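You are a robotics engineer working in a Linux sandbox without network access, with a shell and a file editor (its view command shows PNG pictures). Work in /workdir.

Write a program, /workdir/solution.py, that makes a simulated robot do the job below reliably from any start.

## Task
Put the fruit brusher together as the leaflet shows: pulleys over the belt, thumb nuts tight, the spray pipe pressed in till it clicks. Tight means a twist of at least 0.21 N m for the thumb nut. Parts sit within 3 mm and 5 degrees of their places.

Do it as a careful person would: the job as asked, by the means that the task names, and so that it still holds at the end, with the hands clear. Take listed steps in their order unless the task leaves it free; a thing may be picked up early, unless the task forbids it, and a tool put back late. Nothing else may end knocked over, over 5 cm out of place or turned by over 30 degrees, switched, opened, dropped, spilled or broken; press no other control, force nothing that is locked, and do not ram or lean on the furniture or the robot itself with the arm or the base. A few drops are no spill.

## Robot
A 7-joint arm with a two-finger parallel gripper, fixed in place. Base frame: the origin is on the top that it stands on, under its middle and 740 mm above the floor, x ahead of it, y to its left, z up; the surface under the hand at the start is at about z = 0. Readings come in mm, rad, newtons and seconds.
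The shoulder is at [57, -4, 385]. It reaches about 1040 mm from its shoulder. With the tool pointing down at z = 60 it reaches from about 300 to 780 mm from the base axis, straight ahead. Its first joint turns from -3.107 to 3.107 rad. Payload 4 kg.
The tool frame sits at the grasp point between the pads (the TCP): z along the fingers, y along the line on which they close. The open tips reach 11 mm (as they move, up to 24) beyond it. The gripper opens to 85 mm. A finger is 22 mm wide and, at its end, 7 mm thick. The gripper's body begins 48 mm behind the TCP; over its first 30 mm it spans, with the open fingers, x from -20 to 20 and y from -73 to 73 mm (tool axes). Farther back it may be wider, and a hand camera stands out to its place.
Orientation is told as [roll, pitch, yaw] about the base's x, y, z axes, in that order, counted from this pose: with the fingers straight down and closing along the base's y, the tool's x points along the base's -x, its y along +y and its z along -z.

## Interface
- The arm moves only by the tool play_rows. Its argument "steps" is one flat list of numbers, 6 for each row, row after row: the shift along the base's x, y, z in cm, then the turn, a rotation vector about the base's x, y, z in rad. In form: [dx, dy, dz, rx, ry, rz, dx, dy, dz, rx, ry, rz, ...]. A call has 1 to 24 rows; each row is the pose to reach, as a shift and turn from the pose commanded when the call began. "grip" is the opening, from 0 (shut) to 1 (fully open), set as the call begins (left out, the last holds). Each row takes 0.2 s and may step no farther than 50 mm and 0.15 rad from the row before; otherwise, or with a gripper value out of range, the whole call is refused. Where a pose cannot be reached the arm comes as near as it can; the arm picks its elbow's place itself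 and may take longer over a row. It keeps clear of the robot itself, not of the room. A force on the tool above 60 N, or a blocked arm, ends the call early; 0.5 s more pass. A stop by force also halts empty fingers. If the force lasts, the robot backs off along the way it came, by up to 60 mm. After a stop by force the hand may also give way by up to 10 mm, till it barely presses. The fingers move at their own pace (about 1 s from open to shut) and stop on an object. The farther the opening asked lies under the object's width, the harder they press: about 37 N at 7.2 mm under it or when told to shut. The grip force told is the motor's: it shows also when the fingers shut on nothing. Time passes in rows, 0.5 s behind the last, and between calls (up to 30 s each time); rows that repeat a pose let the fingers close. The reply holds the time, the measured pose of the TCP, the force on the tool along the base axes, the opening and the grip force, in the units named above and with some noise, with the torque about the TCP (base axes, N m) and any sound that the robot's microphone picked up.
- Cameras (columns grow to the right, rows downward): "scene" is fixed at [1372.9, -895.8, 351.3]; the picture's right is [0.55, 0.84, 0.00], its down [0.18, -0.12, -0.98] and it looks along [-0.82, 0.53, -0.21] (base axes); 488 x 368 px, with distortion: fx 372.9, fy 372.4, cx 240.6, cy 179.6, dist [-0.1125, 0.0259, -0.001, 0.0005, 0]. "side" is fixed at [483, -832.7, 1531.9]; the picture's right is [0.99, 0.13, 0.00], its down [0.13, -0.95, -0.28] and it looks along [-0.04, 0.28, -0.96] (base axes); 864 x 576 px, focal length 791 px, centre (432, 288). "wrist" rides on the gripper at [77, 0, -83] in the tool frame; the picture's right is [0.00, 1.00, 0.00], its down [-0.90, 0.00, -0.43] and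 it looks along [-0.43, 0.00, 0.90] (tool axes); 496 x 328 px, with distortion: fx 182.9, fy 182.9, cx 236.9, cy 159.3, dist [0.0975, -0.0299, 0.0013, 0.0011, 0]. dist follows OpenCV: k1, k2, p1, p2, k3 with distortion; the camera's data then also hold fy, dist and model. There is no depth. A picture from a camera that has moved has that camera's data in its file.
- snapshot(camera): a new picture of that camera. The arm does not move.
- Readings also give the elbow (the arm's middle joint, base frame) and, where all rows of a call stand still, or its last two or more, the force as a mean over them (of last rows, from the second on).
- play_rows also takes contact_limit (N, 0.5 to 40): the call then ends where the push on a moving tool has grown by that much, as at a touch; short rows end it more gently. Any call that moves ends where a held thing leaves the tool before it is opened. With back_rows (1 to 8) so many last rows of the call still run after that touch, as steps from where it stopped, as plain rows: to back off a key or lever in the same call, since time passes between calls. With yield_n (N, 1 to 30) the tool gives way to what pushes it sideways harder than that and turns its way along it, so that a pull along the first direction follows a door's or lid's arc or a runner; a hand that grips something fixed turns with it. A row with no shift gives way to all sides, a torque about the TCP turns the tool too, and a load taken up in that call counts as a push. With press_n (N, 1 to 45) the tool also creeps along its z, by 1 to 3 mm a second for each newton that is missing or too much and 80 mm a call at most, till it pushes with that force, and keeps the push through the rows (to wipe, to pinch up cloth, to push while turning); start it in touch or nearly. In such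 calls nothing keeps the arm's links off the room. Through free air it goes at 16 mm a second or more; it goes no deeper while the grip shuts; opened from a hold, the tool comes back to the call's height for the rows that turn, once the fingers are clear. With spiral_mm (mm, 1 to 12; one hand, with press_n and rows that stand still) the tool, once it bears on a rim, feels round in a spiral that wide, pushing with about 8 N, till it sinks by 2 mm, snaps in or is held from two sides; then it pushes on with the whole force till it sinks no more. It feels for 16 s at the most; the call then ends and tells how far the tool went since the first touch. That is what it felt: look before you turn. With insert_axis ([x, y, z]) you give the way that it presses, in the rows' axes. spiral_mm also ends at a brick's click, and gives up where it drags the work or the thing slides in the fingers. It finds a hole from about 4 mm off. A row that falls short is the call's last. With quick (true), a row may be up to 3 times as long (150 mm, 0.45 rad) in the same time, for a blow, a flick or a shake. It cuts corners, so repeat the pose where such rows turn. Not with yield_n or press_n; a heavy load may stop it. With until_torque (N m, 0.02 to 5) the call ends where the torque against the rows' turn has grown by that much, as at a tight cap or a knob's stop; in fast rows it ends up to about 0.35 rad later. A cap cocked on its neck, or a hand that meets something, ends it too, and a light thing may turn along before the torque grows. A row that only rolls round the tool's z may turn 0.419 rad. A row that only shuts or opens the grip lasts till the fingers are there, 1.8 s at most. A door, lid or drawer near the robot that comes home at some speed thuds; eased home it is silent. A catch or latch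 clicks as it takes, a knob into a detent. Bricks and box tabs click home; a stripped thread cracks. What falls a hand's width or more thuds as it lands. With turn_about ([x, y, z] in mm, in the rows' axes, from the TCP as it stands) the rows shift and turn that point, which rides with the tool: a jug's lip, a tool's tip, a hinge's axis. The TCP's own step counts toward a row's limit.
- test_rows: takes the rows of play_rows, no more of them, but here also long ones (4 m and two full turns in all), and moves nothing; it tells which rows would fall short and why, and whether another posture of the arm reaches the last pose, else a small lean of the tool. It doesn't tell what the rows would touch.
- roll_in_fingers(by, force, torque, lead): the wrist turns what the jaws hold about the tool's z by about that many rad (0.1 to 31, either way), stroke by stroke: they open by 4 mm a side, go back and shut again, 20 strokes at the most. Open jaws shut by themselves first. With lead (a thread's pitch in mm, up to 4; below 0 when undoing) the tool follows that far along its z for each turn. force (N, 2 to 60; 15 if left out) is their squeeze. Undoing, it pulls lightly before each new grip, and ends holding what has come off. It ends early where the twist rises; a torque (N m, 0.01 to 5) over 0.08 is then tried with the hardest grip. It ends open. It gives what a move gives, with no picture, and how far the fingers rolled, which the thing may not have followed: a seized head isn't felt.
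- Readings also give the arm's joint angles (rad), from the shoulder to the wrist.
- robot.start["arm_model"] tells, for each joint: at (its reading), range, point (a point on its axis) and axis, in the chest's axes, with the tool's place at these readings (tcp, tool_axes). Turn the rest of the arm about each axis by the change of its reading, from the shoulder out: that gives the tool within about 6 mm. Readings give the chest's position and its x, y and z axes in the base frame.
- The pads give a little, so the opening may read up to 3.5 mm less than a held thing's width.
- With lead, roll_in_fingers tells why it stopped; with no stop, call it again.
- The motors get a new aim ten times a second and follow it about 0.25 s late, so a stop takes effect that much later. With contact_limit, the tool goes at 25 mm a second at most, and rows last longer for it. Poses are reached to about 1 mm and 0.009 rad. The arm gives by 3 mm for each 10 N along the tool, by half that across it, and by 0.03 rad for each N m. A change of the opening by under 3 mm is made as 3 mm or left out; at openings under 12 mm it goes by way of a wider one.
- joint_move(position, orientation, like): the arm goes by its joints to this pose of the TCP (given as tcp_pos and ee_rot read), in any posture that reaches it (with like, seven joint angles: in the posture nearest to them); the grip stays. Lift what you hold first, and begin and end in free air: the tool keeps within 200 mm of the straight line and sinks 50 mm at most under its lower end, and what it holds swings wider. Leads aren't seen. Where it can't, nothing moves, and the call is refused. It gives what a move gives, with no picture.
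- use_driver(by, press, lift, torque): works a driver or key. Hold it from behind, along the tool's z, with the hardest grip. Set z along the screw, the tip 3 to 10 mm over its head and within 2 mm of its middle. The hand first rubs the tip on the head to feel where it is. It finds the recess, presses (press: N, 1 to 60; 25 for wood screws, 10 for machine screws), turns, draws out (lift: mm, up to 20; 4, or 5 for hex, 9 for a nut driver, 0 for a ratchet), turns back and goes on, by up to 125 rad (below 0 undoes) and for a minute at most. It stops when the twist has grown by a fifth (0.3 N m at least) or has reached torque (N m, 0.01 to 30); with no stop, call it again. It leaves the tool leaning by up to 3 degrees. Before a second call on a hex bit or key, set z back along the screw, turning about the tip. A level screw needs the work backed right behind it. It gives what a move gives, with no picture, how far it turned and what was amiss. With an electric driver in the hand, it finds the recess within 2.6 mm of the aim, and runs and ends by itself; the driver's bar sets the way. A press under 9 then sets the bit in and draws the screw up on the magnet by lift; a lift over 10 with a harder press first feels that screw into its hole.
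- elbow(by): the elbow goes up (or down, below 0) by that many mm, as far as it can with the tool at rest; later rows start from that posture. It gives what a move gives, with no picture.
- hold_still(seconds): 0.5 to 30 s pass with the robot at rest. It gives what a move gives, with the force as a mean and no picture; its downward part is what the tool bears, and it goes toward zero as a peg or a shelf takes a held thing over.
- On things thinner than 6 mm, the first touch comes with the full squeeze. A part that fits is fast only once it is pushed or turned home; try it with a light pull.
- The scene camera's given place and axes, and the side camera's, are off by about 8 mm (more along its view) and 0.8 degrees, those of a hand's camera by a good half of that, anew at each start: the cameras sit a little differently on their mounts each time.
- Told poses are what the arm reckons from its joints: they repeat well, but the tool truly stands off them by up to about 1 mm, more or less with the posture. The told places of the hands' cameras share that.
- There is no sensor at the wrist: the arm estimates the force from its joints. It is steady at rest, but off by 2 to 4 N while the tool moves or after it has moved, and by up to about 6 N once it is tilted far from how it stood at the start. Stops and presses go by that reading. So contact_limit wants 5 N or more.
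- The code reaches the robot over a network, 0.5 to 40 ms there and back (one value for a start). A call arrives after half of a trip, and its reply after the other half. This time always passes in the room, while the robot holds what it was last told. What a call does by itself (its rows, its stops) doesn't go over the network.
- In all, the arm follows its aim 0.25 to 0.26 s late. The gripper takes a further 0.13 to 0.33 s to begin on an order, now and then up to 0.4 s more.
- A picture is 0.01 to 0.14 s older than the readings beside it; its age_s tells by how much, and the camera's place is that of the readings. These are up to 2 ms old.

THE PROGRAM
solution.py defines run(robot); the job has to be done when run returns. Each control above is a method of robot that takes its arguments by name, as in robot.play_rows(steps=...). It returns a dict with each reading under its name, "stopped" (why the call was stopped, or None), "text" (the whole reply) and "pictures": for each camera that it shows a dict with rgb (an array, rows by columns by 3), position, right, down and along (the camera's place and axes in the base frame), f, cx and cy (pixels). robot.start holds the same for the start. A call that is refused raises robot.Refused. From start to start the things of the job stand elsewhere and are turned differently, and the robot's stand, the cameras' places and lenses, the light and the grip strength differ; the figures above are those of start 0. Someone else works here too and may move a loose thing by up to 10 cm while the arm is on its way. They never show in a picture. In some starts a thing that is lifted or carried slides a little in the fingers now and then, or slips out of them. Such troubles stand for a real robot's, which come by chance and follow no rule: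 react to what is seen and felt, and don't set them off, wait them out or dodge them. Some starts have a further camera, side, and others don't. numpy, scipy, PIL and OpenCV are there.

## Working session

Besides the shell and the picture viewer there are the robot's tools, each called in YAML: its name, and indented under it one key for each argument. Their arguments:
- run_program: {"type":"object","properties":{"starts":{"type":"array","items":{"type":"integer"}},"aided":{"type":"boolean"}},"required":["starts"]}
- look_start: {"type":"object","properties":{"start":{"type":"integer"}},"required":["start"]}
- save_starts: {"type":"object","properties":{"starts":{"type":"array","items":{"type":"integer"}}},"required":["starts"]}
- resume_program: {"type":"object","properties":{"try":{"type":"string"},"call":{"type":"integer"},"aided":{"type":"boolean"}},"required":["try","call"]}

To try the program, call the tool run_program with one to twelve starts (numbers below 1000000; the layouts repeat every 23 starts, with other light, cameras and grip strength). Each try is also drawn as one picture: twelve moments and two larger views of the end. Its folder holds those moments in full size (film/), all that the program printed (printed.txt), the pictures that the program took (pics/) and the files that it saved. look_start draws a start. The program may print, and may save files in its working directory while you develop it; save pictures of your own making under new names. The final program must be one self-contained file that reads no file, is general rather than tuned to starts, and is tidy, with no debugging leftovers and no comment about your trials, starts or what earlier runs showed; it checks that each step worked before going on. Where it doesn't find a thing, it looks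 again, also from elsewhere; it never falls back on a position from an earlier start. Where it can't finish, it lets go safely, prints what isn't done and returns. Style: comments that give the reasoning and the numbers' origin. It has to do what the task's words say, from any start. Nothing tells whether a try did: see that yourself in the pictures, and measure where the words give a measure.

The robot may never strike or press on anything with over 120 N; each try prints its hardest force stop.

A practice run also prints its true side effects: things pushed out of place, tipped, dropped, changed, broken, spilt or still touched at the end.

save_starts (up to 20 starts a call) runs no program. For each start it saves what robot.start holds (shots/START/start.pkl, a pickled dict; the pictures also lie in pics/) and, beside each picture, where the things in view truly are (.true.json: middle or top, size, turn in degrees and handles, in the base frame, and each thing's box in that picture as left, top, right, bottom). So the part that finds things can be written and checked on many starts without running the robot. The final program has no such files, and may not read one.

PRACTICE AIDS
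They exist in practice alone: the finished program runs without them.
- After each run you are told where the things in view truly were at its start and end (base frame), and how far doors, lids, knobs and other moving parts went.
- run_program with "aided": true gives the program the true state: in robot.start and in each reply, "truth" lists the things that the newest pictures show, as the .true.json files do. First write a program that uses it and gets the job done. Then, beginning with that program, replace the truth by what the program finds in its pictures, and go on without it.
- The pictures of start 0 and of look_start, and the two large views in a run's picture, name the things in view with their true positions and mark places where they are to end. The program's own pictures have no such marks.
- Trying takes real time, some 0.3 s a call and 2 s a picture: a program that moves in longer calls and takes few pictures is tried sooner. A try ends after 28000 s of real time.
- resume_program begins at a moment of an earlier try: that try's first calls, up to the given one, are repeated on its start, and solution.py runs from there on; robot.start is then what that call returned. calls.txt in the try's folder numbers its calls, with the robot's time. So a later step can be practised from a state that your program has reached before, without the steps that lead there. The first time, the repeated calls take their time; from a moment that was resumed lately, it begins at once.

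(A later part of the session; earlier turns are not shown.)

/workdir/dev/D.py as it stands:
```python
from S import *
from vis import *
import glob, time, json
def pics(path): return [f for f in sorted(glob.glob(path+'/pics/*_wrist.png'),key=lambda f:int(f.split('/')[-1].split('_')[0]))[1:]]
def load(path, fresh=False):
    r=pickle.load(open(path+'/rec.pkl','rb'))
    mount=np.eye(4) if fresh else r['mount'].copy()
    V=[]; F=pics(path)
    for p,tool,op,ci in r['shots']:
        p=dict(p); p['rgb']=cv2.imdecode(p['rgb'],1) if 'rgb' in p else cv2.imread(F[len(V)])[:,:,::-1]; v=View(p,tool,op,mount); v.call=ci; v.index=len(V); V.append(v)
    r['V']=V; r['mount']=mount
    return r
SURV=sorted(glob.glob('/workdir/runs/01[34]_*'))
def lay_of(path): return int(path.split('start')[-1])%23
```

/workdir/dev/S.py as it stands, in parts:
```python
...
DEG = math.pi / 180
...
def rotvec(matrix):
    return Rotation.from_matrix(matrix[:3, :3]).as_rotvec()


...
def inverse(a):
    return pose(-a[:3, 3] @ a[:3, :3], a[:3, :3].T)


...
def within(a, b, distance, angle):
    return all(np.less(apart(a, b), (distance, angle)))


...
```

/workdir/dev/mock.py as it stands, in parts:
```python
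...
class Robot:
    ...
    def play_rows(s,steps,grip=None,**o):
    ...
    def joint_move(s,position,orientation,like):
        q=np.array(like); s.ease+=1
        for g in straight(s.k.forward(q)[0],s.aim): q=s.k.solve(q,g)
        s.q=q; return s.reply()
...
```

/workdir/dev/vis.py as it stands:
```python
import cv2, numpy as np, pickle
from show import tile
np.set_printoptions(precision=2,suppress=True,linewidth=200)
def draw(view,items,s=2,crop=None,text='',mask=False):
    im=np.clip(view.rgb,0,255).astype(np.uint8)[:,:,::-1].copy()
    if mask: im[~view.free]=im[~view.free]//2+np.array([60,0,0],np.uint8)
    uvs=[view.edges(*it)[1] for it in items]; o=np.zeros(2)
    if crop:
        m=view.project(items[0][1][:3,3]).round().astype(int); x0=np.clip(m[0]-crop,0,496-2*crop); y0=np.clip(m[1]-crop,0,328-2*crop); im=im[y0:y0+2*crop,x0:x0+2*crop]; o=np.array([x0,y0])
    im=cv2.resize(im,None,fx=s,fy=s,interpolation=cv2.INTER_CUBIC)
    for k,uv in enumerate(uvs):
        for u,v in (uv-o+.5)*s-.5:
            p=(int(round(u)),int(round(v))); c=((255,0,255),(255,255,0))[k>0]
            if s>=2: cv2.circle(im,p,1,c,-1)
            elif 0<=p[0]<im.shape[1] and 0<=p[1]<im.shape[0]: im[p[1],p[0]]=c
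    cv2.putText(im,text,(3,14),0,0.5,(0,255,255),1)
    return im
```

View /workdir/v/a.png

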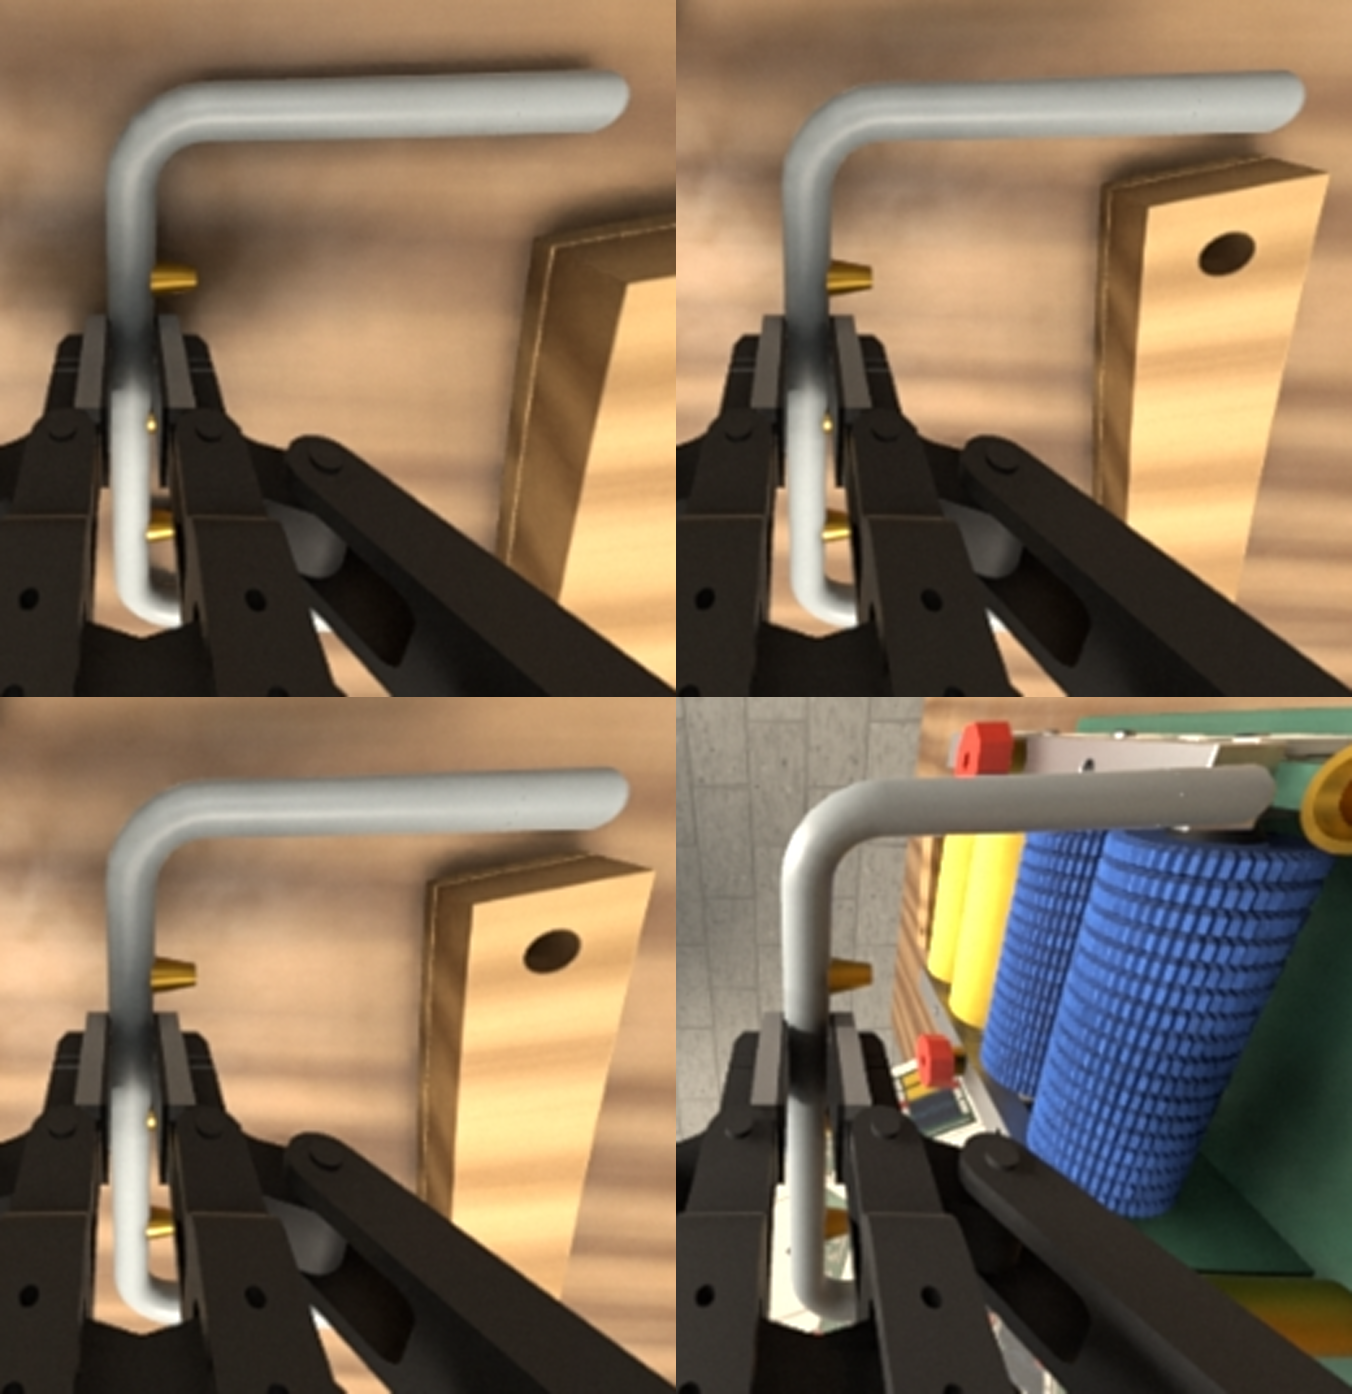

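```bash
cd /workdir/dev; python - <<'E'
from D import *
np.set_printoptions(precision=1,suppress=True,linewidth=200)
for run in ('022_start472','022_start480','022_start460'):
    r=pickle.load(open('../runs/'+run+'/rec.pkl','rb'))
    k=[i for i,c in enumerate(r['calls']) if c['o'].get('press_n')==15][-1]
    for c in r['calls'][k-1:k+6]:
        print(c['c'],c['n'],c['o'],(c['why'] or '')[:90],c['goal'][:3,3],c['tool'][:3,3]-c['goal'][:3,3],np.round(rotvec(c['tool']@inverse(c['goal']))/DEG,1),c['f'],c['w'])
    print()
# all free-air mismatches
import collections
for run in sorted(glob.glob('../runs/02[12]_*')):
    try: r=pickle.load(open(run+'/rec.pkl','rb'))
    except: continue
    for i,c in enumerate(r['calls']):
        if not c['o'] and not c['why'] and c['n']>1 and not within(c['tool'],c['goal'],1.5,0.015):
            p=r['calls'][max(i-3,0):i]
            print(run[-12:],c['c'],c['n'],c['tool'][:3,3]-c['goal'][:3,3],np.round(rotvec(c['tool']@inverse(c['goal']))/DEG,1),c['f'],[list(x['o']) for x in p])
E
```

```text
347 11 {'contact_limit': 12}  [567.8 361.5 167.7] [0.3 0.1 2.8] [-0.1 -0.1 -0.2] [-1.4, 0.1, 4.0] 12.2
348 4 {'press_n': 15, 'insert_axis': [0, 0, -1]}  [567.8 361.5 167.7] [1.9 0.6 2.3] [-0.  -0.6 -0.2] [-3.1, 0.1, 13.3] 12.2
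349 4 {'press_n': 21, 'insert_axis': [0, 0, -1]}  [569.7 362.1 170. ] [ 2.  -0.4 -0.9] [ 0.2 -0.6  0. ] [-2.1, -2.3, 20.6] 12.2
350 1 {'grip': 0.2376470588235294}  [571.7 361.7 169.1] [-1.9 -0.5 -0.3] [-0.  -0.1  0. ] [-1.0, -0.4, -1.8] 20.5
351 6 {}  [551.9 375.9 218.4] [ -3.8  -0.3 -14.7] [-0.3  1.3  0.1] [1.5, -0.1, 0.6] 20.5
353 8 {}  [420.6 316.8 390. ] [ 0.   0.1 -0.1] [-0.  -0.2  0.1] [0.1, 0.1, -1.2] 20.5

352 11 {'contact_limit': 12} stopped in row 10: the force on the tool changed by as much as was asked; the commanded po [410.6 -30.6 167.2] [ 1.  -0.1  8.2] [-0.2 -0.2 -0.2] [-0.5, -1.6, 2.4] 12.0
353 4 {'press_n': 15, 'insert_axis': [0, 0, -1]}  [411.6 -30.7 175.4] [ 0.4 -0.4 -0.5] [ 0.3 -0.2 -0.1] [0.9, -2.3, 13.6] 12.0
354 4 {'press_n': 21, 'insert_axis': [0, 0, -1]}  [412.  -31.1 174.9] [-0.4 -0.4 -0.9] [ 0.1 -0.2  0.1] [-0.2, -1.6, 20.4] 12.0
355 1 {'grip': 0.23529411764705882}  [411.6 -31.5 174. ] [-1.1 -0.7 -0.3] [-0.   0.1 -0.1] [0.2, -0.5, 1.8] 19.9
356 6 {}  [408.  -55.8 223.2] [-1.5  0.7 -6.6] [-0.   0.5  0.4] [0.7, 1.3, 0.1] 19.9
358 9 {}  [530.4  95.4 390. ] [ 0.2  1.2 -0.1] [-0.3 -0.1 -0.1] [-0.1, -0.8, -0.1] 19.7

352 11 {'contact_limit': 12}  [ 334.  -364.1  165.8] [-0.4  0.1  2.9] [ 0.3  0.1 -0.2] [0.8, -0.1, 8.4] 12.0
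353 4 {'press_n': 15, 'insert_axis': [0, 0, -1]}  [ 334.  -364.1  165.8] [ 0.1 -0.8  2.6] [ 0.7  0.3 -0.1] [0.6, 0.4, 14.1] 12.0
354 4 {'press_n': 21, 'insert_axis': [0, 0, -1]}  [ 334.1 -364.9  168.4] [-0.1  0.9 -0.6] [-0.3  0.  -0.1] [-1.0, 2.8, 21.1] 12.0
355 1 {'grip': 0.23529411764705882}  [ 334.  -364.   167.8] [-0.5  0.5  0. ] [-0.1 -0.1 -0. ] [1.3, -0.8, 2.3] 20.5
356 6 {}  [ 360.7 -378.5  213.6] [-0.4  0.  -8.6] [-0.6 -0.4 -0. ] [0.0, -1.4, 0.7] 20.5
358 9 {}  [ 428.4 -307.7  390. ] [ 0.7  0.2 -0.4] [-0.3  0.2  0.2] [-0.5, 1.3, 1.4] 20.5

022_start460 74 6 [-0.3  0.3 -2. ] [ 0.   0.1 -0. ] [0.9, 0.1, 0.2] [['grip'], [], ['grip']]
022_start460 88 14 [ 0.8  0.7 -1.5] [-0.3  0.2  0.1] [-1.6, 0.4, -0.3] [['grip'], [], ['grip']]
022_start460 99 6 [-0.6 -0.2 -1.5] [-0.  -0.1 -0. ] [-0.7, 0.9, 0.0] [[], ['contact_limit'], ['grip']]
022_start460 102 9 [-0.7  1.4 -1.9] [ 0.3 -0.2 -0. ] [0.4, 0.7, -0.5] [['grip'], [], ['grip']]
022_start460 104 2 [ 0.3 -1.1  1.9] [-0.2  0.1  0.1] [1.4, 0.6, 0.5] [[], ['grip'], []]
022_start460 113 6 [-0.1  0.4 -1.8] [0. 0. 0.] [-0.3, 0.6, 0.3] [[], ['contact_limit'], ['grip']]
022_start460 142 6 [-0.8  0.4 -2.1] [0. 0. 0.] [-1.1, 1.3, -0.1] [[], ['contact_limit'], ['grip']]
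022_start460 157 6 [-1.7  5.  -4.6] [0.5 0.3 0. ] [-1.5, 1.1, 0.4] [['contact_limit'], ['press_n', 'insert_axis', 'spiral_mm'], ['grip']]
022_start460 183 6 [-1.2  0.1 -1.2] [ 0.   0.  -0.1] [-0.2, 1.0, -0.9] [[], ['contact_limit'], ['grip']]
022_start460 197 6 [ 1.2  0.2 -1.5] [0. 0. 0.] [-1.3, -0.2, -1.4] [[], ['contact_limit'], ['grip']]
022_start460 221 6 [-0.8 -0.5 -1.2] [-0.   0.1  0. ] [-0.3, 0.2, -0.1] [[], ['contact_limit'], ['grip']]
022_start460 235 6 [-0.2  0.1 -1.9] [-0.7  0.1 -0.1] [-0.3, 0.9, -1.8] [[], ['contact_limit'], ['grip']]
022_start460 263 6 [-0.6  0.2 -2.5] [ 0.1  0.2 -0.1] [0.0, 0.7, -0.5] [[], ['contact_limit'], ['grip']]
022_start460 291 6 [-0.9 -0.3 -2.3] [0.1 0.  0. ] [-1.6, 0.6, -1.1] [[], ['contact_limit'], ['grip']]
022_start460 356 6 [-0.4  0.  -8.6] [-0.6 -0.4 -0. ] [0.0, -1.4, 0.7] [['press_n', 'insert_axis'], ['press_n', 'insert_axis'], ['grip']]
022_start463 47 6 [ 0.1 -0.1 -2. ] [ 0.2  0.  -0.1] [0.4, 0.3, -0.3] [[], ['contact_limit'], ['grip']]
022_start463 65 9 [-0.   0.3 -1.8] [ 0.2 -0.   0.1] [-0.7, 0.6, -0.7] [['grip'], [], ['grip']]
022_start463 79 9 [-0.5  0.  -1.8] [ 0.1 -0.1  0.1] [-0.1, -0.3, -0.4] [['grip'], [], ['grip']]
022_start463 101 2 [ 0.1  0.5 -1.7] [-0.1  0.   0.1] [-0.7, 0.0, 0.0] [['grip'], ['contact_limit'], []]
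022_start463 119 6 [-0.1 -0.2 -1.7] [-0.  -0.1 -0. ] [-0.3, -0.8, -0.2] [[], ['contact_limit'], ['grip']]
022_start463 148 6 [-0.8 -0.3 -4.4] [ 0.1 -0.1 -0.1] [-0.9, 1.1, 1.5] [[], ['contact_limit'], ['grip']]
022_start463 167 2 [-0.4  0.2 -1.5] [-0.5 -0.3 -0. ] [0.1, -0.4, 0.4] [[], ['grip'], []]
022_start463 191 6 [ 0.6 -0.7 -1.3] [-0.6 -0.2  0.1] [-0.6, 0.0, 4.0] [[], ['contact_limit'], ['grip']]
022_start463 205 6 [ 0.3 -0.9 -1.6] [-0.6 -0.1 -0. ] [-1.2, 0.4, 2.7] [[], ['contact_limit'], ['grip']]
022_start463 286 6 [ 0.3  0.3 -5.6] [-0.3 -0.6 -0.1] [-0.9, 1.2, -2.3] [['contact_limit'], ['press_n', 'insert_axis'], ['grip']]
022_start466 54 4 [-0.3 -0.7 -2.6] [0.  0.1 0. ] [-0.1, 1.7, -0.3] [['grip'], [], ['grip']]
022_start466 56 2 [-0.   0.9  1.3] [ 0.  -0.  -0.4] [0.4, 0.6, 0.4] [[], ['grip'], []]
022_start466 65 6 [ 0.8 -0.4 -1.6] [-0.  -0.  -0.1] [0.9, 1.2, -1.7] [[], ['contact_limit'], ['grip']]
022_start466 82 14 [-0.3  0.6 -1.6] [-0.   0.2  0.1] [1.1, 0.1, 0.1] [['grip'], [], ['grip']]
022_start466 93 6 [-0.8  0.6 -2.1] [-0.1 -0.1 -0.1] [0.8, 1.8, -1.0] [[], ['contact_limit'], ['grip']]
022_start466 123 6 [-10.2  -3.4  -5.8] [0.1 1.4 0. ] [1.7, 0.4, 0.4] [['contact_limit'], ['press_n', 'insert_axis', 'spiral_mm'], ['grip']]
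022_start466 137 6 [-1.  -0.5 -1.6] [-0.1  0.1 -0.1] [1.8, 2.2, 0.1] [[], ['contact_limit'], ['grip']]
022_start466 151 6 [-0.3 -0.6 -2.6] [0.  0.5 0. ] [-1.0, 1.6, 0.4] [[], ['contact_limit'], ['grip']]
022_start466 168 15 [-1.   0.2 -1.6] [-0.  -0.2  0.1] [1.0, 0.8, 1.1] [['grip'], [], ['grip']]
022_start466 182 12 [-0.2  0.2 -1.5] [-0.6 -0.3  0.1] [1.2, 1.6, 1.7] [['grip'], [], ['grip']]
022_start466 202 22 [-0.2  0.2 -1.5] [-0.4 -0.3  0.1] [2.4, 0.7, -1.7] [['contact_limit'], ['grip'], ['contact_limit']]
022_start466 221 6 [-0.1  0.2 -1.7] [-0.3 -0.5  0. ] [2.2, 0.5, 0.9] [[], ['contact_limit'], ['grip']]
022_start466 249 6 [ 0.   0.5 -1.5] [ 0.1 -0.   0.1] [1.1, 1.8, 1.3] [[], ['contact_limit'], ['grip']]
022_start466 271 12 [-1.3 -0.5 -0.9] [ 0.3 -0.   0.1] [2.2, -0.6, 1.8] [['grip'], [], ['grip']]
022_start466 319 6 [ 0.8 -0.2 -6.2] [ 0.  -0.2 -0. ] [3.6, 1.5, 0.7] [['contact_limit'], ['press_n', 'insert_axis'], ['grip']]
022_start469 51 6 [-0.4 -0.  -2.3] [0. 0. 0.] [2.4, 2.4, 0.4] [[], ['contact_limit'], ['grip']]
022_start469 66 6 [-0.5 -0.4 -1.8] [-0.1  0.   0. ] [1.7, 1.6, -1.2] [[], ['contact_limit'], ['grip']]
022_start469 80 6 [ 0.   0.2 -1.5] [0. 0. 0.] [0.3, 0.8, -1.0] [[], ['contact_limit'], ['grip']]
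022_start469 94 6 [ 0.1 -0.8 -2.8] [0. 0. 0.] [-0.2, 2.2, -0.1] [[], ['contact_limit'], ['grip']]
022_start469 142 8 [-0.  -0.3 -1.5] [-0.1 -0.1  0.5] [1.8, 0.9, 0.2] [['grip'], [], ['grip']]
022_start469 153 6 [-0.2 -0.6 -1.8] [ 0.1 -0.1  0. ] [2.4, 0.9, -1.5] [[], ['contact_limit'], ['grip']]
022_start469 167 6 [ 0.5 -0.  -2. ] [0. 0. 0.] [1.8, 1.0, -0.2] [[], ['contact_limit'], ['grip']]
022_start469 184 9 [ 0.3 -1.  -1.9] [0.4 0.2 0. ] [1.0, 1.6, -0.5] [['grip'], [], ['grip']]
022_start469 198 9 [ 0.2  0.3 -0.6] [0.6 0.2 0.7] [0.0, 0.8, 1.6] [['grip'], [], ['grip']]
022_start469 209 6 [-0.1  0.3 -1.6] [0.1 0.  0.1] [0.9, 0.3, -0.1] [[], ['contact_limit'], ['grip']]
022_start469 226 14 [-0.1  0.1 -1.6] [ 0.2 -0.6  0.2] [1.0, 0.9, -1.8] [['grip'], [], ['grip']]
022_start469 246 8 [-0.5 -0.3 -1.4] [-0.   0.2  0.1] [2.8, 0.8, -0.8] [['contact_limit'], ['grip'], ['contact_limit']]
022_start469 302 6 [ -2.2  -0.3 -12.3] [0. 0. 0.] [2.8, 3.3, -0.2] [['press_n', 'insert_axis'], ['press_n', 'insert_axis'], ['grip']]
022_start472 89 22 [ 0.2 -0.4 -1.7] [ 0.  -0.3 -0. ] [0.4, -0.2, -1.0] [['grip'], [], ['grip']]
022_start472 106 2 [ 0.2 -0.8 -1.4] [-0.1  0.   0.2] [-0.2, 0.0, -0.4] [[], ['grip'], []]
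022_start472 144 6 [-0.6 -0.5 -1.5] [0.  0.  0.1] [1.0, -0.2, -1.2] [[], ['contact_limit'], ['grip']]
022_start472 176 46 [ 0.1 -0.5 -1.6] [-0.1 -0.1 -0.1] [2.4, -1.9, -0.9] [['grip'], [], ['grip']]
022_start472 188 6 [-0.   0.5 -2.3] [ 0.1 -0.1 -0.1] [0.6, -0.1, 0.6] [[], ['contact_limit'], ['grip']]
022_start472 211 12 [-0.1 -0.5 -1.7] [ 0.1 -0.3  0.1] [-0.1, 0.0, -2.4] [['contact_limit'], ['grip'], ['contact_limit']]
022_start472 216 6 [-0.5 -0.2 -1.6] [0.4 0.3 0. ] [2.2, -0.8, -0.4] [[], ['contact_limit'], ['grip']]
022_start472 230 6 [-0.6 -0.4 -2.2] [ 0.1 -0.  -0.1] [0.1, 1.3, -0.9] [[], ['contact_limit'], ['grip']]
022_start472 258 6 [ 0.2 -0.9 -2.6] [-0.1 -0.1 -0.1] [0.6, 0.1, 1.9] [[], ['contact_limit'], ['grip']]
022_start472 317 6 [-0.4 -0.4 -2.1] [0. 0. 0.] [1.1, -0.2, -1.3] [[], ['contact_limit'], ['grip']]
022_start472 351 6 [ -3.8  -0.3 -14.7] [-0.3  1.3  0.1] [1.5, -0.1, 0.6] [['press_n', 'insert_axis'], ['press_n', 'insert_axis'], ['grip']]
022_start473 64 6 [-0.1 -0.1 -1.6] [0. 0. 0.] [-0.4, -0.6, -0.7] [[], ['contact_limit'], ['grip']]
022_start473 78 6 [-0.2  0.1 -1.6] [0. 0. 0.] [0.0, -0.2, -1.9] [[], ['contact_limit'], ['grip']]
022_start473 92 6 [-0.5  0.  -2.1] [0. 0. 0.] [0.5, -0.2, -0.7] [[], ['contact_limit'], ['grip']]
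022_start473 115 16 [-0.5 -0.1 -1.4] [ 0.1 -0.  -0.1] [-0.4, -1.7, -0.4] [['contact_limit'], ['grip'], ['contact_limit']]
022_start473 120 6 [-0.1 -0.  -1.6] [ 0.  -0.1 -0.1] [0.6, -0.5, -0.7] [[], ['contact_limit'], ['grip']]
022_start473 134 6 [-0.   0.4 -2.2] [0. 0. 0.] [-0.1, -1.2, -0.3] [[], ['contact_limit'], ['grip']]
022_start473 148 6 [-0.4  0.8 -1.9] [-0.  -0.1 -0. ] [0.6, -2.0, -0.5] [[], ['contact_limit'], ['grip']]
022_start473 162 6 [-0.2  0.5 -1.6] [-0.1 -0.   0. ] [0.2, 0.4, -0.5] [[], ['contact_limit'], ['grip']]
022_start473 176 6 [ 0.1 -0.7 -1.9] [-0.5  0.2 -0. ] [0.8, -0.5, -0.2] [[], ['contact_limit'], ['grip']]
022_start473 179 9 [-1.   1.2  0.1] [-0.3 -0.   0. ] [-0.4, 0.6, 0.2] [['grip'], [], ['grip']]
022_start473 201 2 [-0.  -0.9 -1.2] [-0.3  0.  -0.1] [0.1, -2.2, -3.0] [['grip'], ['contact_limit'], []]
022_start473 213 9 [-0.7  0.3 -1.4] [-0.3  0.3  0.1] [-0.1, -1.7, -1.9] [['contact_limit'], ['grip'], ['contact_limit']]
022_start473 218 6 [-0.7  0.4 -1.4] [-0.6  0.1 -0.1] [0.7, -1.9, -1.3] [[], ['contact_limit'], ['grip']]
022_start473 221 16 [-0.2 -1.1  1.2] [ 0.2  0.  -0.1] [1.1, -0.7, 0.0] [['grip'], [], ['grip']]
022_start473 310 6 [-2.   0.5 -9.4] [-0.3  0.6 -0.1] [2.7, -2.0, -1.4] [['press_n', 'insert_axis'], ['press_n', 'insert_axis'], ['grip']]
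022_start474 144 2 [-3.5  1.9 -5.9] [0.2 0.6 0.2] [2.3, -1.9, -0.2] [[], ['contact_limit'], ['press_n', 'insert_axis', 'spiral_mm']]
022_start474 151 5 [-6.5 -4.3 -6.9] [-0.4  0.8 -0.1] [3.1, -1.3, 1.9] [[], ['contact_limit'], ['press_n', 'insert_axis', 'spiral_mm']]
022_start474 565 2 [ 0.  -1.  -5.1] [-0.  0. -0.] [2.7, -0.6, 0.8] [[], ['contact_limit'], ['press_n', 'insert_axis', 'spiral_mm']]
022_start475 79 6 [-0.5 -0.  -1.5] [0. 0. 0.] [0.2, 0.4, -0.9] [[], ['contact_limit'], ['grip']]
022_start475 102 13 [-0.7 -0.7 -1.6] [0.1 0.5 0. ] [1.0, 1.9, 0.6] [['contact_limit'], ['grip'], ['contact_limit']]
022_start475 122 6 [-0.4 -0.1 -1.5] [0. 0. 0.] [0.4, -0.5, 1.7] [[], ['contact_limit'], ['grip']]
022_start475 153 10 [-0.5 -0.9 -1.8] [0.2 0.4 0.1] [0.1, 1.1, 3.2] [['grip'], [], ['grip']]
022_start475 164 6 [-0.1 -0.6 -2.2] [ 0.  -0.1 -0. ] [1.6, 1.5, 0.2] [[], ['contact_limit'], ['grip']]
022_start475 220 6 [ 0.6  0.7 -2. ] [ 0.2 -0.   0.1] [1.4, 0.5, -1.8] [[], ['contact_limit'], ['grip']]
022_start475 262 6 [-0.4 -0.6 -1.4] [0. 0. 0.] [0.8, 0.6, -0.4] [[], ['contact_limit'], ['grip']]
022_start475 276 6 [-0.8  0.1 -1.8] [-0.2 -0.5 -0.1] [0.8, 1.9, -0.2] [[], ['contact_limit'], ['grip']]
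022_start475 290 6 [-0.6 -0.7 -2.1] [-0.6  0.  -0.1] [1.5, 1.4, 1.4] [[], ['contact_limit'], ['grip']]
022_start475 307 18 [ 0.1 -0.2 -2. ] [ 0.7 -0.2  0.1] [0.6, 1.6, 0.0] [['grip'], [], ['grip']]
022_start475 332 6 [-1.1  0.1 -1.1] [ 0.  -0.   0.1] [1.9, 0.2, 1.2] [[], ['contact_limit'], ['grip']]
022_start475 397 6 [-0.2  0.3 -6.1] [-0.3 -0.7 -0. ] [-0.2, -1.7, -2.1] [['contact_limit'], ['press_n', 'insert_axis'], ['grip']]
022_start478 62 6 [-0.9  0.3 -2. ] [ 0.  -0.1 -0. ] [0.2, 0.6, -1.7] [[], ['contact_limit'], ['grip']]
022_start478 76 6 [-0.5 -0.2 -2.7] [ 0.1 -0.1  0. ] [1.9, -0.2, -0.8] [[], ['contact_limit'], ['grip']]
022_start478 93 11 [ 0.3  0.1 -1.9] [ 0.1  0.1 -0.4] [0.8, -1.2, 2.4] [['grip'], [], ['grip']]
022_start478 118 6 [-0.6  0.4 -1.7] [0. 0. 0.] [0.7, -2.9, 0.0] [[], ['contact_limit'], ['grip']]
022_start478 121 9 [-0.7  0.2 -1.7] [ 0.3  0.3 -0. ] [2.6, -0.6, -1.1] [['grip'], [], ['grip']]
022_start478 123 2 [ 0.5 -1.1  2.3] [ 0.  -0.5 -0.2] [1.6, -1.4, 1.7] [[], ['grip'], []]
022_start478 147 6 [-0.4 -0.2 -1.7] [-0.1  0.1  0. ] [3.3, -1.9, -0.9] [[], ['contact_limit'], ['grip']]
022_start478 168 6 [ 0.3  0.3 -1.8] [0. 0. 0.] [1.7, 0.8, 0.0] [[], ['contact_limit'], ['grip']]
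022_start478 182 6 [-0.9  0.2 -1.5] [-0.6 -0.3 -0.5] [2.0, -2.2, 1.1] [[], ['contact_limit'], ['grip']]
022_start478 196 6 [-0.3  0.7 -1.3] [0. 0. 0.] [1.6, -0.3, 0.4] [[], ['contact_limit'], ['grip']]
022_start478 215 2 [ 0.2  0.5 -1.5] [-0.2 -0.2 -0.3] [1.4, -1.5, 1.7] [[], ['grip'], []]
022_start478 229 2 [ 0.2  0.2 -1.5] [ 0.1 -0.4  0.2] [2.1, -2.1, 0.9] [[], ['grip'], []]
022_start478 320 4 [ -0.3  -0.6 -23.5] [0.7 3.9 0.3] [6.1, -6.0, -12.9] [[], ['contact_limit'], ['press_n', 'insert_axis', 'spiral_mm']]
022_start478 322 4 [ 0.8  0.9 23.5] [-0.7 -4.  -0.1] [4.8, -5.2, -1.1] [['contact_limit'], ['press_n', 'insert_axis', 'spiral_mm'], []]
022_start478 327 4 [ -0.6  -1.3 -22. ] [1.  3.6 0.2] [6.4, -6.8, -14.2] [[], ['contact_limit'], ['press_n', 'insert_axis', 'spiral_mm']]
022_start479 60 6 [-0.2 -0.  -1.5] [0. 0. 0.] [-0.8, 0.4, -1.6] [[], ['contact_limit'], ['grip']]
022_start479 83 19 [-0.6  0.5 -1.4] [ 0.1  0.2 -0.2] [-0.5, 1.4, -0.9] [['contact_limit'], ['grip'], ['contact_limit']]
022_start479 106 13 [-0.1  0.5 -1.6] [ 0.1 -0.2 -0.2] [0.8, 0.7, 0.2] [['grip'], [], ['grip']]
022_start479 117 6 [-0.3 -0.8 -1.5] [0. 0. 0.] [-0.6, 0.2, 0.4] [[], ['contact_limit'], ['grip']]
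022_start479 132 6 [-8.9 -2.7 -6.6] [-0.2  0.9  0. ] [1.9, 0.3, -1.5] [['contact_limit'], ['press_n', 'insert_axis', 'spiral_mm'], ['grip']]
022_start479 151 2 [-0.4  0.  -1.5] [-0.1  0.2  0.2] [-1.5, 0.7, -1.6] [[], ['grip'], []]
022_start479 160 6 [-0.7  0.2 -1.6] [0. 0. 0.] [-0.7, 0.5, -1.1] [[], ['contact_limit'], ['grip']]
022_start479 174 6 [-0.  -0.6 -1.8] [0. 0. 0.] [0.7, 1.1, -1.6] [[], ['contact_limit'], ['grip']]
022_start479 197 11 [-0.8 -0.5 -1.2] [-0.2 -0.1 -0.5] [0.4, 1.3, -1.8] [['contact_limit'], ['grip'], ['contact_limit']]
022_start479 217 6 [-0.4 -0.1 -2.3] [-0.5 -0.1  0.1] [-0.3, 1.0, -0.4] [[], ['contact_limit'], ['grip']]
022_start479 234 12 [ 0.2 -0.8 -1.4] [ 0.4 -0.2  0.3] [0.9, 1.0, -0.2] [['grip'], [], ['grip']]
022_start479 309 6 [ 0.1 -0.8 -7.6] [-0.5 -0.1 -0. ] [-0.4, 2.5, -0.7] [['press_n', 'insert_axis'], ['press_n', 'insert_axis'], ['grip']]
022_start480 56 8 [-0.4  0.2 -1.6] [-0.3 -0.   0.3] [-0.3, -0.1, 2.3] [['contact_limit'], ['grip'], ['contact_limit']]
022_start480 76 6 [-0.4  0.5 -1.6] [ 0.1 -0.1  0.1] [0.6, 0.3, -0.1] [[], ['contact_limit'], ['grip']]
022_start480 105 6 [-0.4  0.1 -2.4] [ 0. -0. -0.] [0.8, -0.6, -1.2] [[], ['contact_limit'], ['grip']]
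022_start480 127 6 [-0.5  0.  -1.6] [ 0.  -0.2 -0.1] [0.4, 0.1, -1.1] [[], ['contact_limit'], ['grip']]
022_start480 153 6 [-0.9  0.1 -2.6] [0. 0. 0.] [1.4, -1.0, 0.0] [[], ['contact_limit'], ['grip']]
022_start480 193 6 [-0.5 -0.6 -2.1] [0. 0. 0.] [-0.5, 0.0, 0.1] [[], ['contact_limit'], ['grip']]
022_start480 217 6 [ 0.1 -0.2 -1.7] [0. 0. 0.] [0.3, 0.0, 0.5] [[], ['contact_limit'], ['grip']]
022_start480 231 6 [-0.6  0.1 -1.5] [0. 0. 0.] [-0.2, 0.4, 0.2] [[], ['contact_limit'], ['grip']]
022_start480 260 16 [ 0.2  0.2 -1.5] [-0.1 -0.4 -0.3] [-0.1, -0.5, 1.8] [['grip'], [], ['grip']]
022_start480 274 16 [-0.  -0.4 -1.5] [ 0.6 -0.1 -0.1] [0.6, 0.1, 2.4] [['grip'], [], ['grip']]
022_start480 356 6 [-1.5  0.7 -6.6] [-0.   0.5  0.4] [0.7, 1.3, 0.1] [['press_n', 'insert_axis'], ['press_n', 'insert_axis'], ['grip']]
022_start482 71 7 [ 0.1  1.1 -1.8] [-0.   0.2 -0. ] [0.0, 2.1, 2.2] [['grip'], [], ['grip']]
022_start482 87 2 [-0.8  0.  -1.4] [-0.  -0.   0.1] [1.1, 0.8, 2.8] [[], ['grip'], []]
022_start482 112 6 [-8.9 -0.5 -4.4] [ 0.   1.  -0.1] [1.6, 0.6, -0.4] [['contact_limit'], ['press_n', 'insert_axis', 'spiral_mm'], ['grip']]
022_start482 126 6 [ 1.   0.4 -1.4] [ 0.1 -0.1 -0. ] [0.5, 1.5, 2.2] [[], ['contact_limit'], ['grip']]
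022_start482 140 6 [-0.8 -0.3 -1.8] [0. 0. 0.] [0.1, -0.2, 0.1] [[], ['contact_limit'], ['grip']]
022_start482 169 6 [-0.2 -0.  -1.6] [0. 0. 0.] [0.9, 2.5, 0.4] [[], ['contact_limit'], ['grip']]
022_start482 183 6 [ 0.4  0.5 -1.5] [-0.5 -0.2 -0. ] [-1.7, 1.3, -0.8] [[], ['contact_limit'], ['grip']]
022_start482 227 6 [ 0.8  0.6 -1.9] [-0.   0.   0.1] [1.1, 0.5, 0.7] [['contact_limit'], ['press_n', 'insert_axis', 'spiral_mm'], ['grip']]
022_start482 244 5 [-0.8 -0.9 -1.7] [0.2 0.1 0.1] [0.3, 1.6, 2.3] [['grip'], [], ['grip']]
022_start482 306 6 [-0.7  0.7 -5.2] [0. 0. 0.] [0.7, -0.4, 0.3] [['contact_limit'], ['press_n', 'insert_axis'], ['grip']]
```

```bash
cd /workdir/dev; python - <<'E'
from D import *
np.set_printoptions(precision=1,suppress=True,linewidth=200)
r=pickle.load(open('../runs/022_start466/rec.pkl','rb'))
for c in r['calls']:
    if 119<=c['c']<=124: print(c['c'],c['n'],c['o'],(c['why'] or '')[:90],c['goal'][:3,3],c['tool'][:3,3]-c['goal'][:3,3],np.round(rotvec(c['tool']@inverse(c['goal']))/DEG,1),c['f'],c['w'])
E
cd ..; cat > solution.py <<'E'
import numpy as np
def show(n,r): print(n,r['time_s'],r['tcp_pos'],r['ee_rot'],r['wrist_force'],r['ft_torque'],r['grip_width'],r['stopped'])
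def run(robot):
    show('start',robot.start)
    show('still',robot.play_rows(steps=[0]*6*2))
    show('yield',robot.play_rows(steps=[0]*6*5,yield_n=3))
    show('still',robot.play_rows(steps=[0]*6*2))
    show('open',robot.play_rows(steps=[0]*6,grip=(robot.start['grip_width']+8)/85))
    show('up',robot.play_rows(steps=[0,0,1,0,0,0,0,0,3,0,0,0,0,0,5,0,0,0,0,0,5,0,0,0]))
E
```

```text
119 2 {}  [572.6 -21.6 116.2] [ 0.1  0.  -0.5] [-0.   0.1  0.1] [-0.6, 1.4, -0.7] 19.2
120 13 {'contact_limit': 12} stopped in row 7: the force on the tool changed by as much as was asked; the commanded pos [572.6 -21.6  79.7] [ 0.7 -0.4 29.1] [0.1 0.  0.1] [2.3, 1.0, 1.5] 19.2
121 4 {'press_n': 12, 'insert_axis': [0, 0, -1], 'spiral_mm': 3.5}  [573.3 -22.  108.8] [ -1.7   0.2 -28. ] [-0.2 -1.3 -0.2] [12.7, 6.2, 4.7] 19.2
122 1 {'grip': 0.32}  [571.6 -21.8  80.8] [0.3 0.1 0. ] [0. 0. 0.] [1.4, 3.2, -1.7] 27.6
123 6 {}  [570.5 -21.6 135.8] [-10.2  -3.4  -5.8] [0.1 1.4 0. ] [1.7, 0.4, 0.4] 27.6
```

resume_program:
  try: "022_start466"
  call: 121

```text
start 466: the program ran to its end; ended at 228 s after 5 calls; force stops 0; side effects: none; picture: runs/024_start466/film.png
truly, at the start (base frame, mm): bearing block middle [893.0, 312.0, 15.0], turned 138.0 degrees; bearing block middle [708.0, 58.0, 15.0], turned -76.0 degrees; bearing block middle [777.0, 36.0, 15.0], turned -110.0 degrees; bearing block middle [751.0, -9.0, 15.0], turned -159.0 degrees; bearing block middle [638.0, -38.0, 15.0], turned -43.0 degrees; bearing block middle [423.0, 205.0, 15.0], turned -80.0 degrees; bearing block middle [618.0, 131.0, 15.0], turned -114.0 degrees; bearing block middle [607.0, 185.0, 15.0], turned 132.0 degrees; brush roller middle [197.0, -158.0, 33.0], turned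 40.0 degrees; brush roller middle [77.0, -258.0, 33.0], turned 40.0 degrees; sponge roller middle [257.0, -107.0, 33.0], turned 40.0 degrees; sponge roller middle [137.0, -208.0, 33.0], turned 40.0 degrees; clamp bar middle [498.0, -174.0, 8.0], turned 44.0 degrees; clamp bar middle [892.0, 140.0, 8.0], turned -127.0 degrees; thumb nut middle [615.0, -167.0, 12.0], turned -1.0 degrees; thumb nut middle [361.0, -229.0, 12.0], turned -60.0 degrees
truly, at the end (base frame, mm): bearing block middle [893.0, 312.0, 15.0], turned 138.0 degrees; bearing block middle [613.0, 18.0, 60.0], turned 44.0 degrees; bearing block middle [777.0, 36.0, 15.0], turned -110.0 degrees; bearing block middle [572.0, -22.0, 60.0], turned -135.0 degrees; bearing block middle [370.0, 16.0, 60.0], turned 45.0 degrees; bearing block middle [493.0, 139.0, 60.0], turned -135.0 degrees; bearing block middle [452.0, 98.0, 60.0], turned -135.0 degrees; bearing block middle [410.0, 58.0, 60.0], turned -135.0 degrees; brush roller middle [197.0, -158.0, 33.0], turned 40.0 degrees; brush roller middle [77.0, -258.0, 33.0], turned 40.0 degrees; sponge roller middle [257.0, -107.0, 33.0], turned 40.0 degrees; sponge roller middle [137.0, -208.0, 33.0], turned 40.0 degrees; clamp bar middle [498.0, -174.0, 8.0], turned 44.0 degrees; clamp bar middle [892.0, 140.0, 8.0], turned -127.0 degrees; thumb nut middle [615.0, -167.0, 12.0], turned -1.0 degrees; thumb nut middle [361.0, -229.0, 12.0], turned -60.0 degrees
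start 222.0 [571.6, -21.9, 81.0] [0.017, 0.01, -2.36] [12.7, 6.2, 4.7] [-0.54, 0.16, 0.05] 19.2 None
still 222.9 [571.6, -21.7, 81.0] [0.016, 0.01, -2.36] [12.7, 6.2, 4.7] [-0.52, 0.21, 0.1] 19.2 None
yield 224.4 [571.5, -21.7, 81.0] [0.016, 0.01, -2.36] [12.8, 6.2, 4.7] [-0.49, 0.22, 0.08] 19.2 None
still 225.3 [571.5, -21.7, 81.0] [0.016, 0.01, -2.36] [12.8, 6.3, 4.7] [-0.51, 0.21, 0.08] 19.2 None
open 227.2 [571.8, -21.7, 81.0] [0.016, 0.012, -2.358] [1.0, 2.5, -0.8] [-0.54, 0.11, -0.02] 27.6 None
up 228.5 [560.6, -25.2, 125.1] [0.0, -0.005, -2.365] [3.0, 0.2, -0.4] [-0.1, 0.34, 0.02] 27.6 None
```

```bash
cd /workdir; cat > solution.py <<'E'
import numpy as np
def show(n,r): print(n,r['time_s'],r['tcp_pos'],r['ee_rot'],r['wrist_force'],r['ft_torque'],r['grip_width'],r['stopped'])
def run(robot):
    s=robot.start; print(s['text'])
    show('jm',robot.joint_move(position=s['tcp_pos'],orientation=s['ee_rot'],like=s['joint angles']))
    show('still',robot.play_rows(steps=[0]*6*2))
    show('open',robot.play_rows(steps=[0]*6,grip=(robot.start['grip_width']+8)/85))
    show('up',robot.play_rows(steps=[0,0,1,0,0,0,0,0,3,0,0,0,0,0,5,0,0,0,0,0,5,0,0,0]))
E
```

```text
(no output)
```

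resume_program:
  try: "022_start466"
  call: 121

```text
start 466: the program ran to its end; ended at 226 s after 4 calls; force stops 0; side effects: none; picture: runs/025_start466/film.png
truly, at the start (base frame, mm): bearing block middle [893.0, 312.0, 15.0], turned 138.0 degrees; bearing block middle [708.0, 58.0, 15.0], turned -76.0 degrees; bearing block middle [777.0, 36.0, 15.0], turned -110.0 degrees; bearing block middle [751.0, -9.0, 15.0], turned -159.0 degrees; bearing block middle [638.0, -38.0, 15.0], turned -43.0 degrees; bearing block middle [423.0, 205.0, 15.0], turned -80.0 degrees; bearing block middle [618.0, 131.0, 15.0], turned -114.0 degrees; bearing block middle [607.0, 185.0, 15.0], turned 132.0 degrees; brush roller middle [197.0, -158.0, 33.0], turned 40.0 degrees; brush roller middle [77.0, -258.0, 33.0], turned 40.0 degrees; sponge roller middle [257.0, -107.0, 33.0], turned 40.0 degrees; sponge roller middle [137.0, -208.0, 33.0], turned 40.0 degrees; clamp bar middle [498.0, -174.0, 8.0], turned 44.0 degrees; clamp bar middle [892.0, 140.0, 8.0], turned -127.0 degrees; thumb nut middle [615.0, -167.0, 12.0], turned -1.0 degrees; thumb nut middle [361.0, -229.0, 12.0], turned -60.0 degrees
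truly, at the end (base frame, mm): bearing block middle [893.0, 312.0, 15.0], turned 138.0 degrees; bearing block middle [613.0, 18.0, 60.0], turned 44.0 degrees; bearing block middle [777.0, 36.0, 15.0], turned -110.0 degrees; bearing block middle [572.0, -22.0, 60.0], turned -135.0 degrees; bearing block middle [370.0, 16.0, 60.0], turned 45.0 degrees; bearing block middle [493.0, 139.0, 60.0], turned -135.0 degrees; bearing block middle [452.0, 98.0, 60.0], turned -135.0 degrees; bearing block middle [410.0, 58.0, 60.0], turned -135.0 degrees; brush roller middle [197.0, -158.0, 33.0], turned 40.0 degrees; brush roller middle [77.0, -258.0, 33.0], turned 40.0 degrees; sponge roller middle [257.0, -107.0, 33.0], turned 40.0 degrees; sponge roller middle [137.0, -208.0, 33.0], turned 40.0 degrees; clamp bar middle [498.0, -174.0, 8.0], turned 44.0 degrees; clamp bar middle [892.0, 140.0, 8.0], turned -127.0 degrees; thumb nut middle [615.0, -167.0, 12.0], turned -1.0 degrees; thumb nut middle [361.0, -229.0, 12.0], turned -60.0 degrees
time_s: 222.0
tcp_pos: [571.6, -21.9, 81.0]
ee_rot: [0.017, 0.01, -2.36]
wrist_force: [12.7, 6.2, 4.7]
mean force: [0.65, 1.2, 6.87]
ft_torque: [-0.54, 0.16, 0.05]
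grip_width: 19.2
grasp_force: 41.4
joint angles: [-0.126, 0.901, -0.134, 1.642, 0.195, 0.592, 0.663]
elbow: [386.0, -47.0, 647.0]
joints allow a turn about the tool's z of: [4.712, -3.142]
the tool went since the first touch: [-1.0, -0.5, 0.1]
chest position: [-0.0, 0.0, 384.9]
chest axes: [[1.0, 0.0, 0.0001], [0.0, 1.0, 0.0], [-0.0001, 0.0, 1.0]]
jm 222.7 [571.7, -21.7, 81.0] [0.014, 0.009, -2.356] [0.5, 2.5, -0.5] [-0.5, 0.07, 0.06] 19.2 None
still 223.6 [571.7, -21.7, 81.0] [0.014, 0.009, -2.356] [0.7, 2.6, -0.9] [-0.49, 0.05, 0.04] 19.2 None
open 224.8 [571.7, -21.7, 81.0] [0.014, 0.009, -2.356] [0.6, 2.5, -1.1] [-0.48, 0.06, 0.06] 27.6 None
up 226.1 [571.4, -21.9, 131.3] [0.016, 0.01, -2.358] [1.8, 2.6, 0.3] [-0.42, 0.03, -0.06] 27.6 None
```

```bash
cd /workdir; cat > solution.py <<'E'
import numpy as np
def show(n,r): print(n,r['time_s'],r['tcp_pos'],r['ee_rot'],r['wrist_force'],r['ft_torque'],r['grip_width'],r['stopped'])
def run(robot):
    s=robot.start
    show('touch',robot.play_rows(steps=[0,0,-0.1,0,0,0,0,0,-0.2,0,0,0],contact_limit=0.5))
    show('open',robot.play_rows(steps=[0]*6,grip=(robot.start['grip_width']+8)/85))
    show('up',robot.play_rows(steps=[0,0,1,0,0,0,0,0,3,0,0,0,0,0,5,0,0,0,0,0,5,0,0,0]))
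E
```

```text
(no output)
```

resume_program:
  try: "022_start466"
  call: 121

```text
start 466: the program ran to its end; ended at 226 s after 3 calls; force stops 0; side effects: none; picture: runs/026_start466/film.png
truly, at the start (base frame, mm): bearing block middle [893.0, 312.0, 15.0], turned 138.0 degrees; bearing block middle [708.0, 58.0, 15.0], turned -76.0 degrees; bearing block middle [777.0, 36.0, 15.0], turned -110.0 degrees; bearing block middle [751.0, -9.0, 15.0], turned -159.0 degrees; bearing block middle [638.0, -38.0, 15.0], turned -43.0 degrees; bearing block middle [423.0, 205.0, 15.0], turned -80.0 degrees; bearing block middle [618.0, 131.0, 15.0], turned -114.0 degrees; bearing block middle [607.0, 185.0, 15.0], turned 132.0 degrees; brush roller middle [197.0, -158.0, 33.0], turned 40.0 degrees; brush roller middle [77.0, -258.0, 33.0], turned 40.0 degrees; sponge roller middle [257.0, -107.0, 33.0], turned 40.0 degrees; sponge roller middle [137.0, -208.0, 33.0], turned 40.0 degrees; clamp bar middle [498.0, -174.0, 8.0], turned 44.0 degrees; clamp bar middle [892.0, 140.0, 8.0], turned -127.0 degrees; thumb nut middle [615.0, -167.0, 12.0], turned -1.0 degrees; thumb nut middle [361.0, -229.0, 12.0], turned -60.0 degrees
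truly, at the end (base frame, mm): bearing block middle [893.0, 312.0, 15.0], turned 138.0 degrees; bearing block middle [613.0, 18.0, 60.0], turned 44.0 degrees; bearing block middle [777.0, 36.0, 15.0], turned -110.0 degrees; bearing block middle [572.0, -22.0, 60.0], turned -135.0 degrees; bearing block middle [370.0, 16.0, 60.0], turned 45.0 degrees; bearing block middle [493.0, 139.0, 60.0], turned -135.0 degrees; bearing block middle [452.0, 98.0, 60.0], turned -135.0 degrees; bearing block middle [410.0, 58.0, 60.0], turned -135.0 degrees; brush roller middle [197.0, -158.0, 33.0], turned 40.0 degrees; brush roller middle [77.0, -258.0, 33.0], turned 40.0 degrees; sponge roller middle [257.0, -107.0, 33.0], turned 40.0 degrees; sponge roller middle [137.0, -208.0, 33.0], turned 40.0 degrees; clamp bar middle [498.0, -174.0, 8.0], turned 44.0 degrees; clamp bar middle [892.0, 140.0, 8.0], turned -127.0 degrees; thumb nut middle [615.0, -167.0, 12.0], turned -1.0 degrees; thumb nut middle [361.0, -229.0, 12.0], turned -60.0 degrees
touch 222.9 [571.8, -21.7, 81.1] [0.017, 0.01, -2.36] [-0.2, 0.6, -0.4] [-0.26, -0.05, 0.05] 19.2 stopped in row 2: the force on the tool changed by as much as was asked; the commanded pose now lies on the row's line, as far along as the tool got
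open 224.3 [571.8, -21.7, 81.0] [0.017, 0.01, -2.36] [-0.3, 0.6, -0.8] [-0.25, -0.04, 0.04] 27.6 None
up 225.6 [571.7, -21.3, 130.9] [0.017, 0.01, -2.36] [0.4, 1.2, 0.9] [-0.23, -0.06, -0.08] 27.6 None
```

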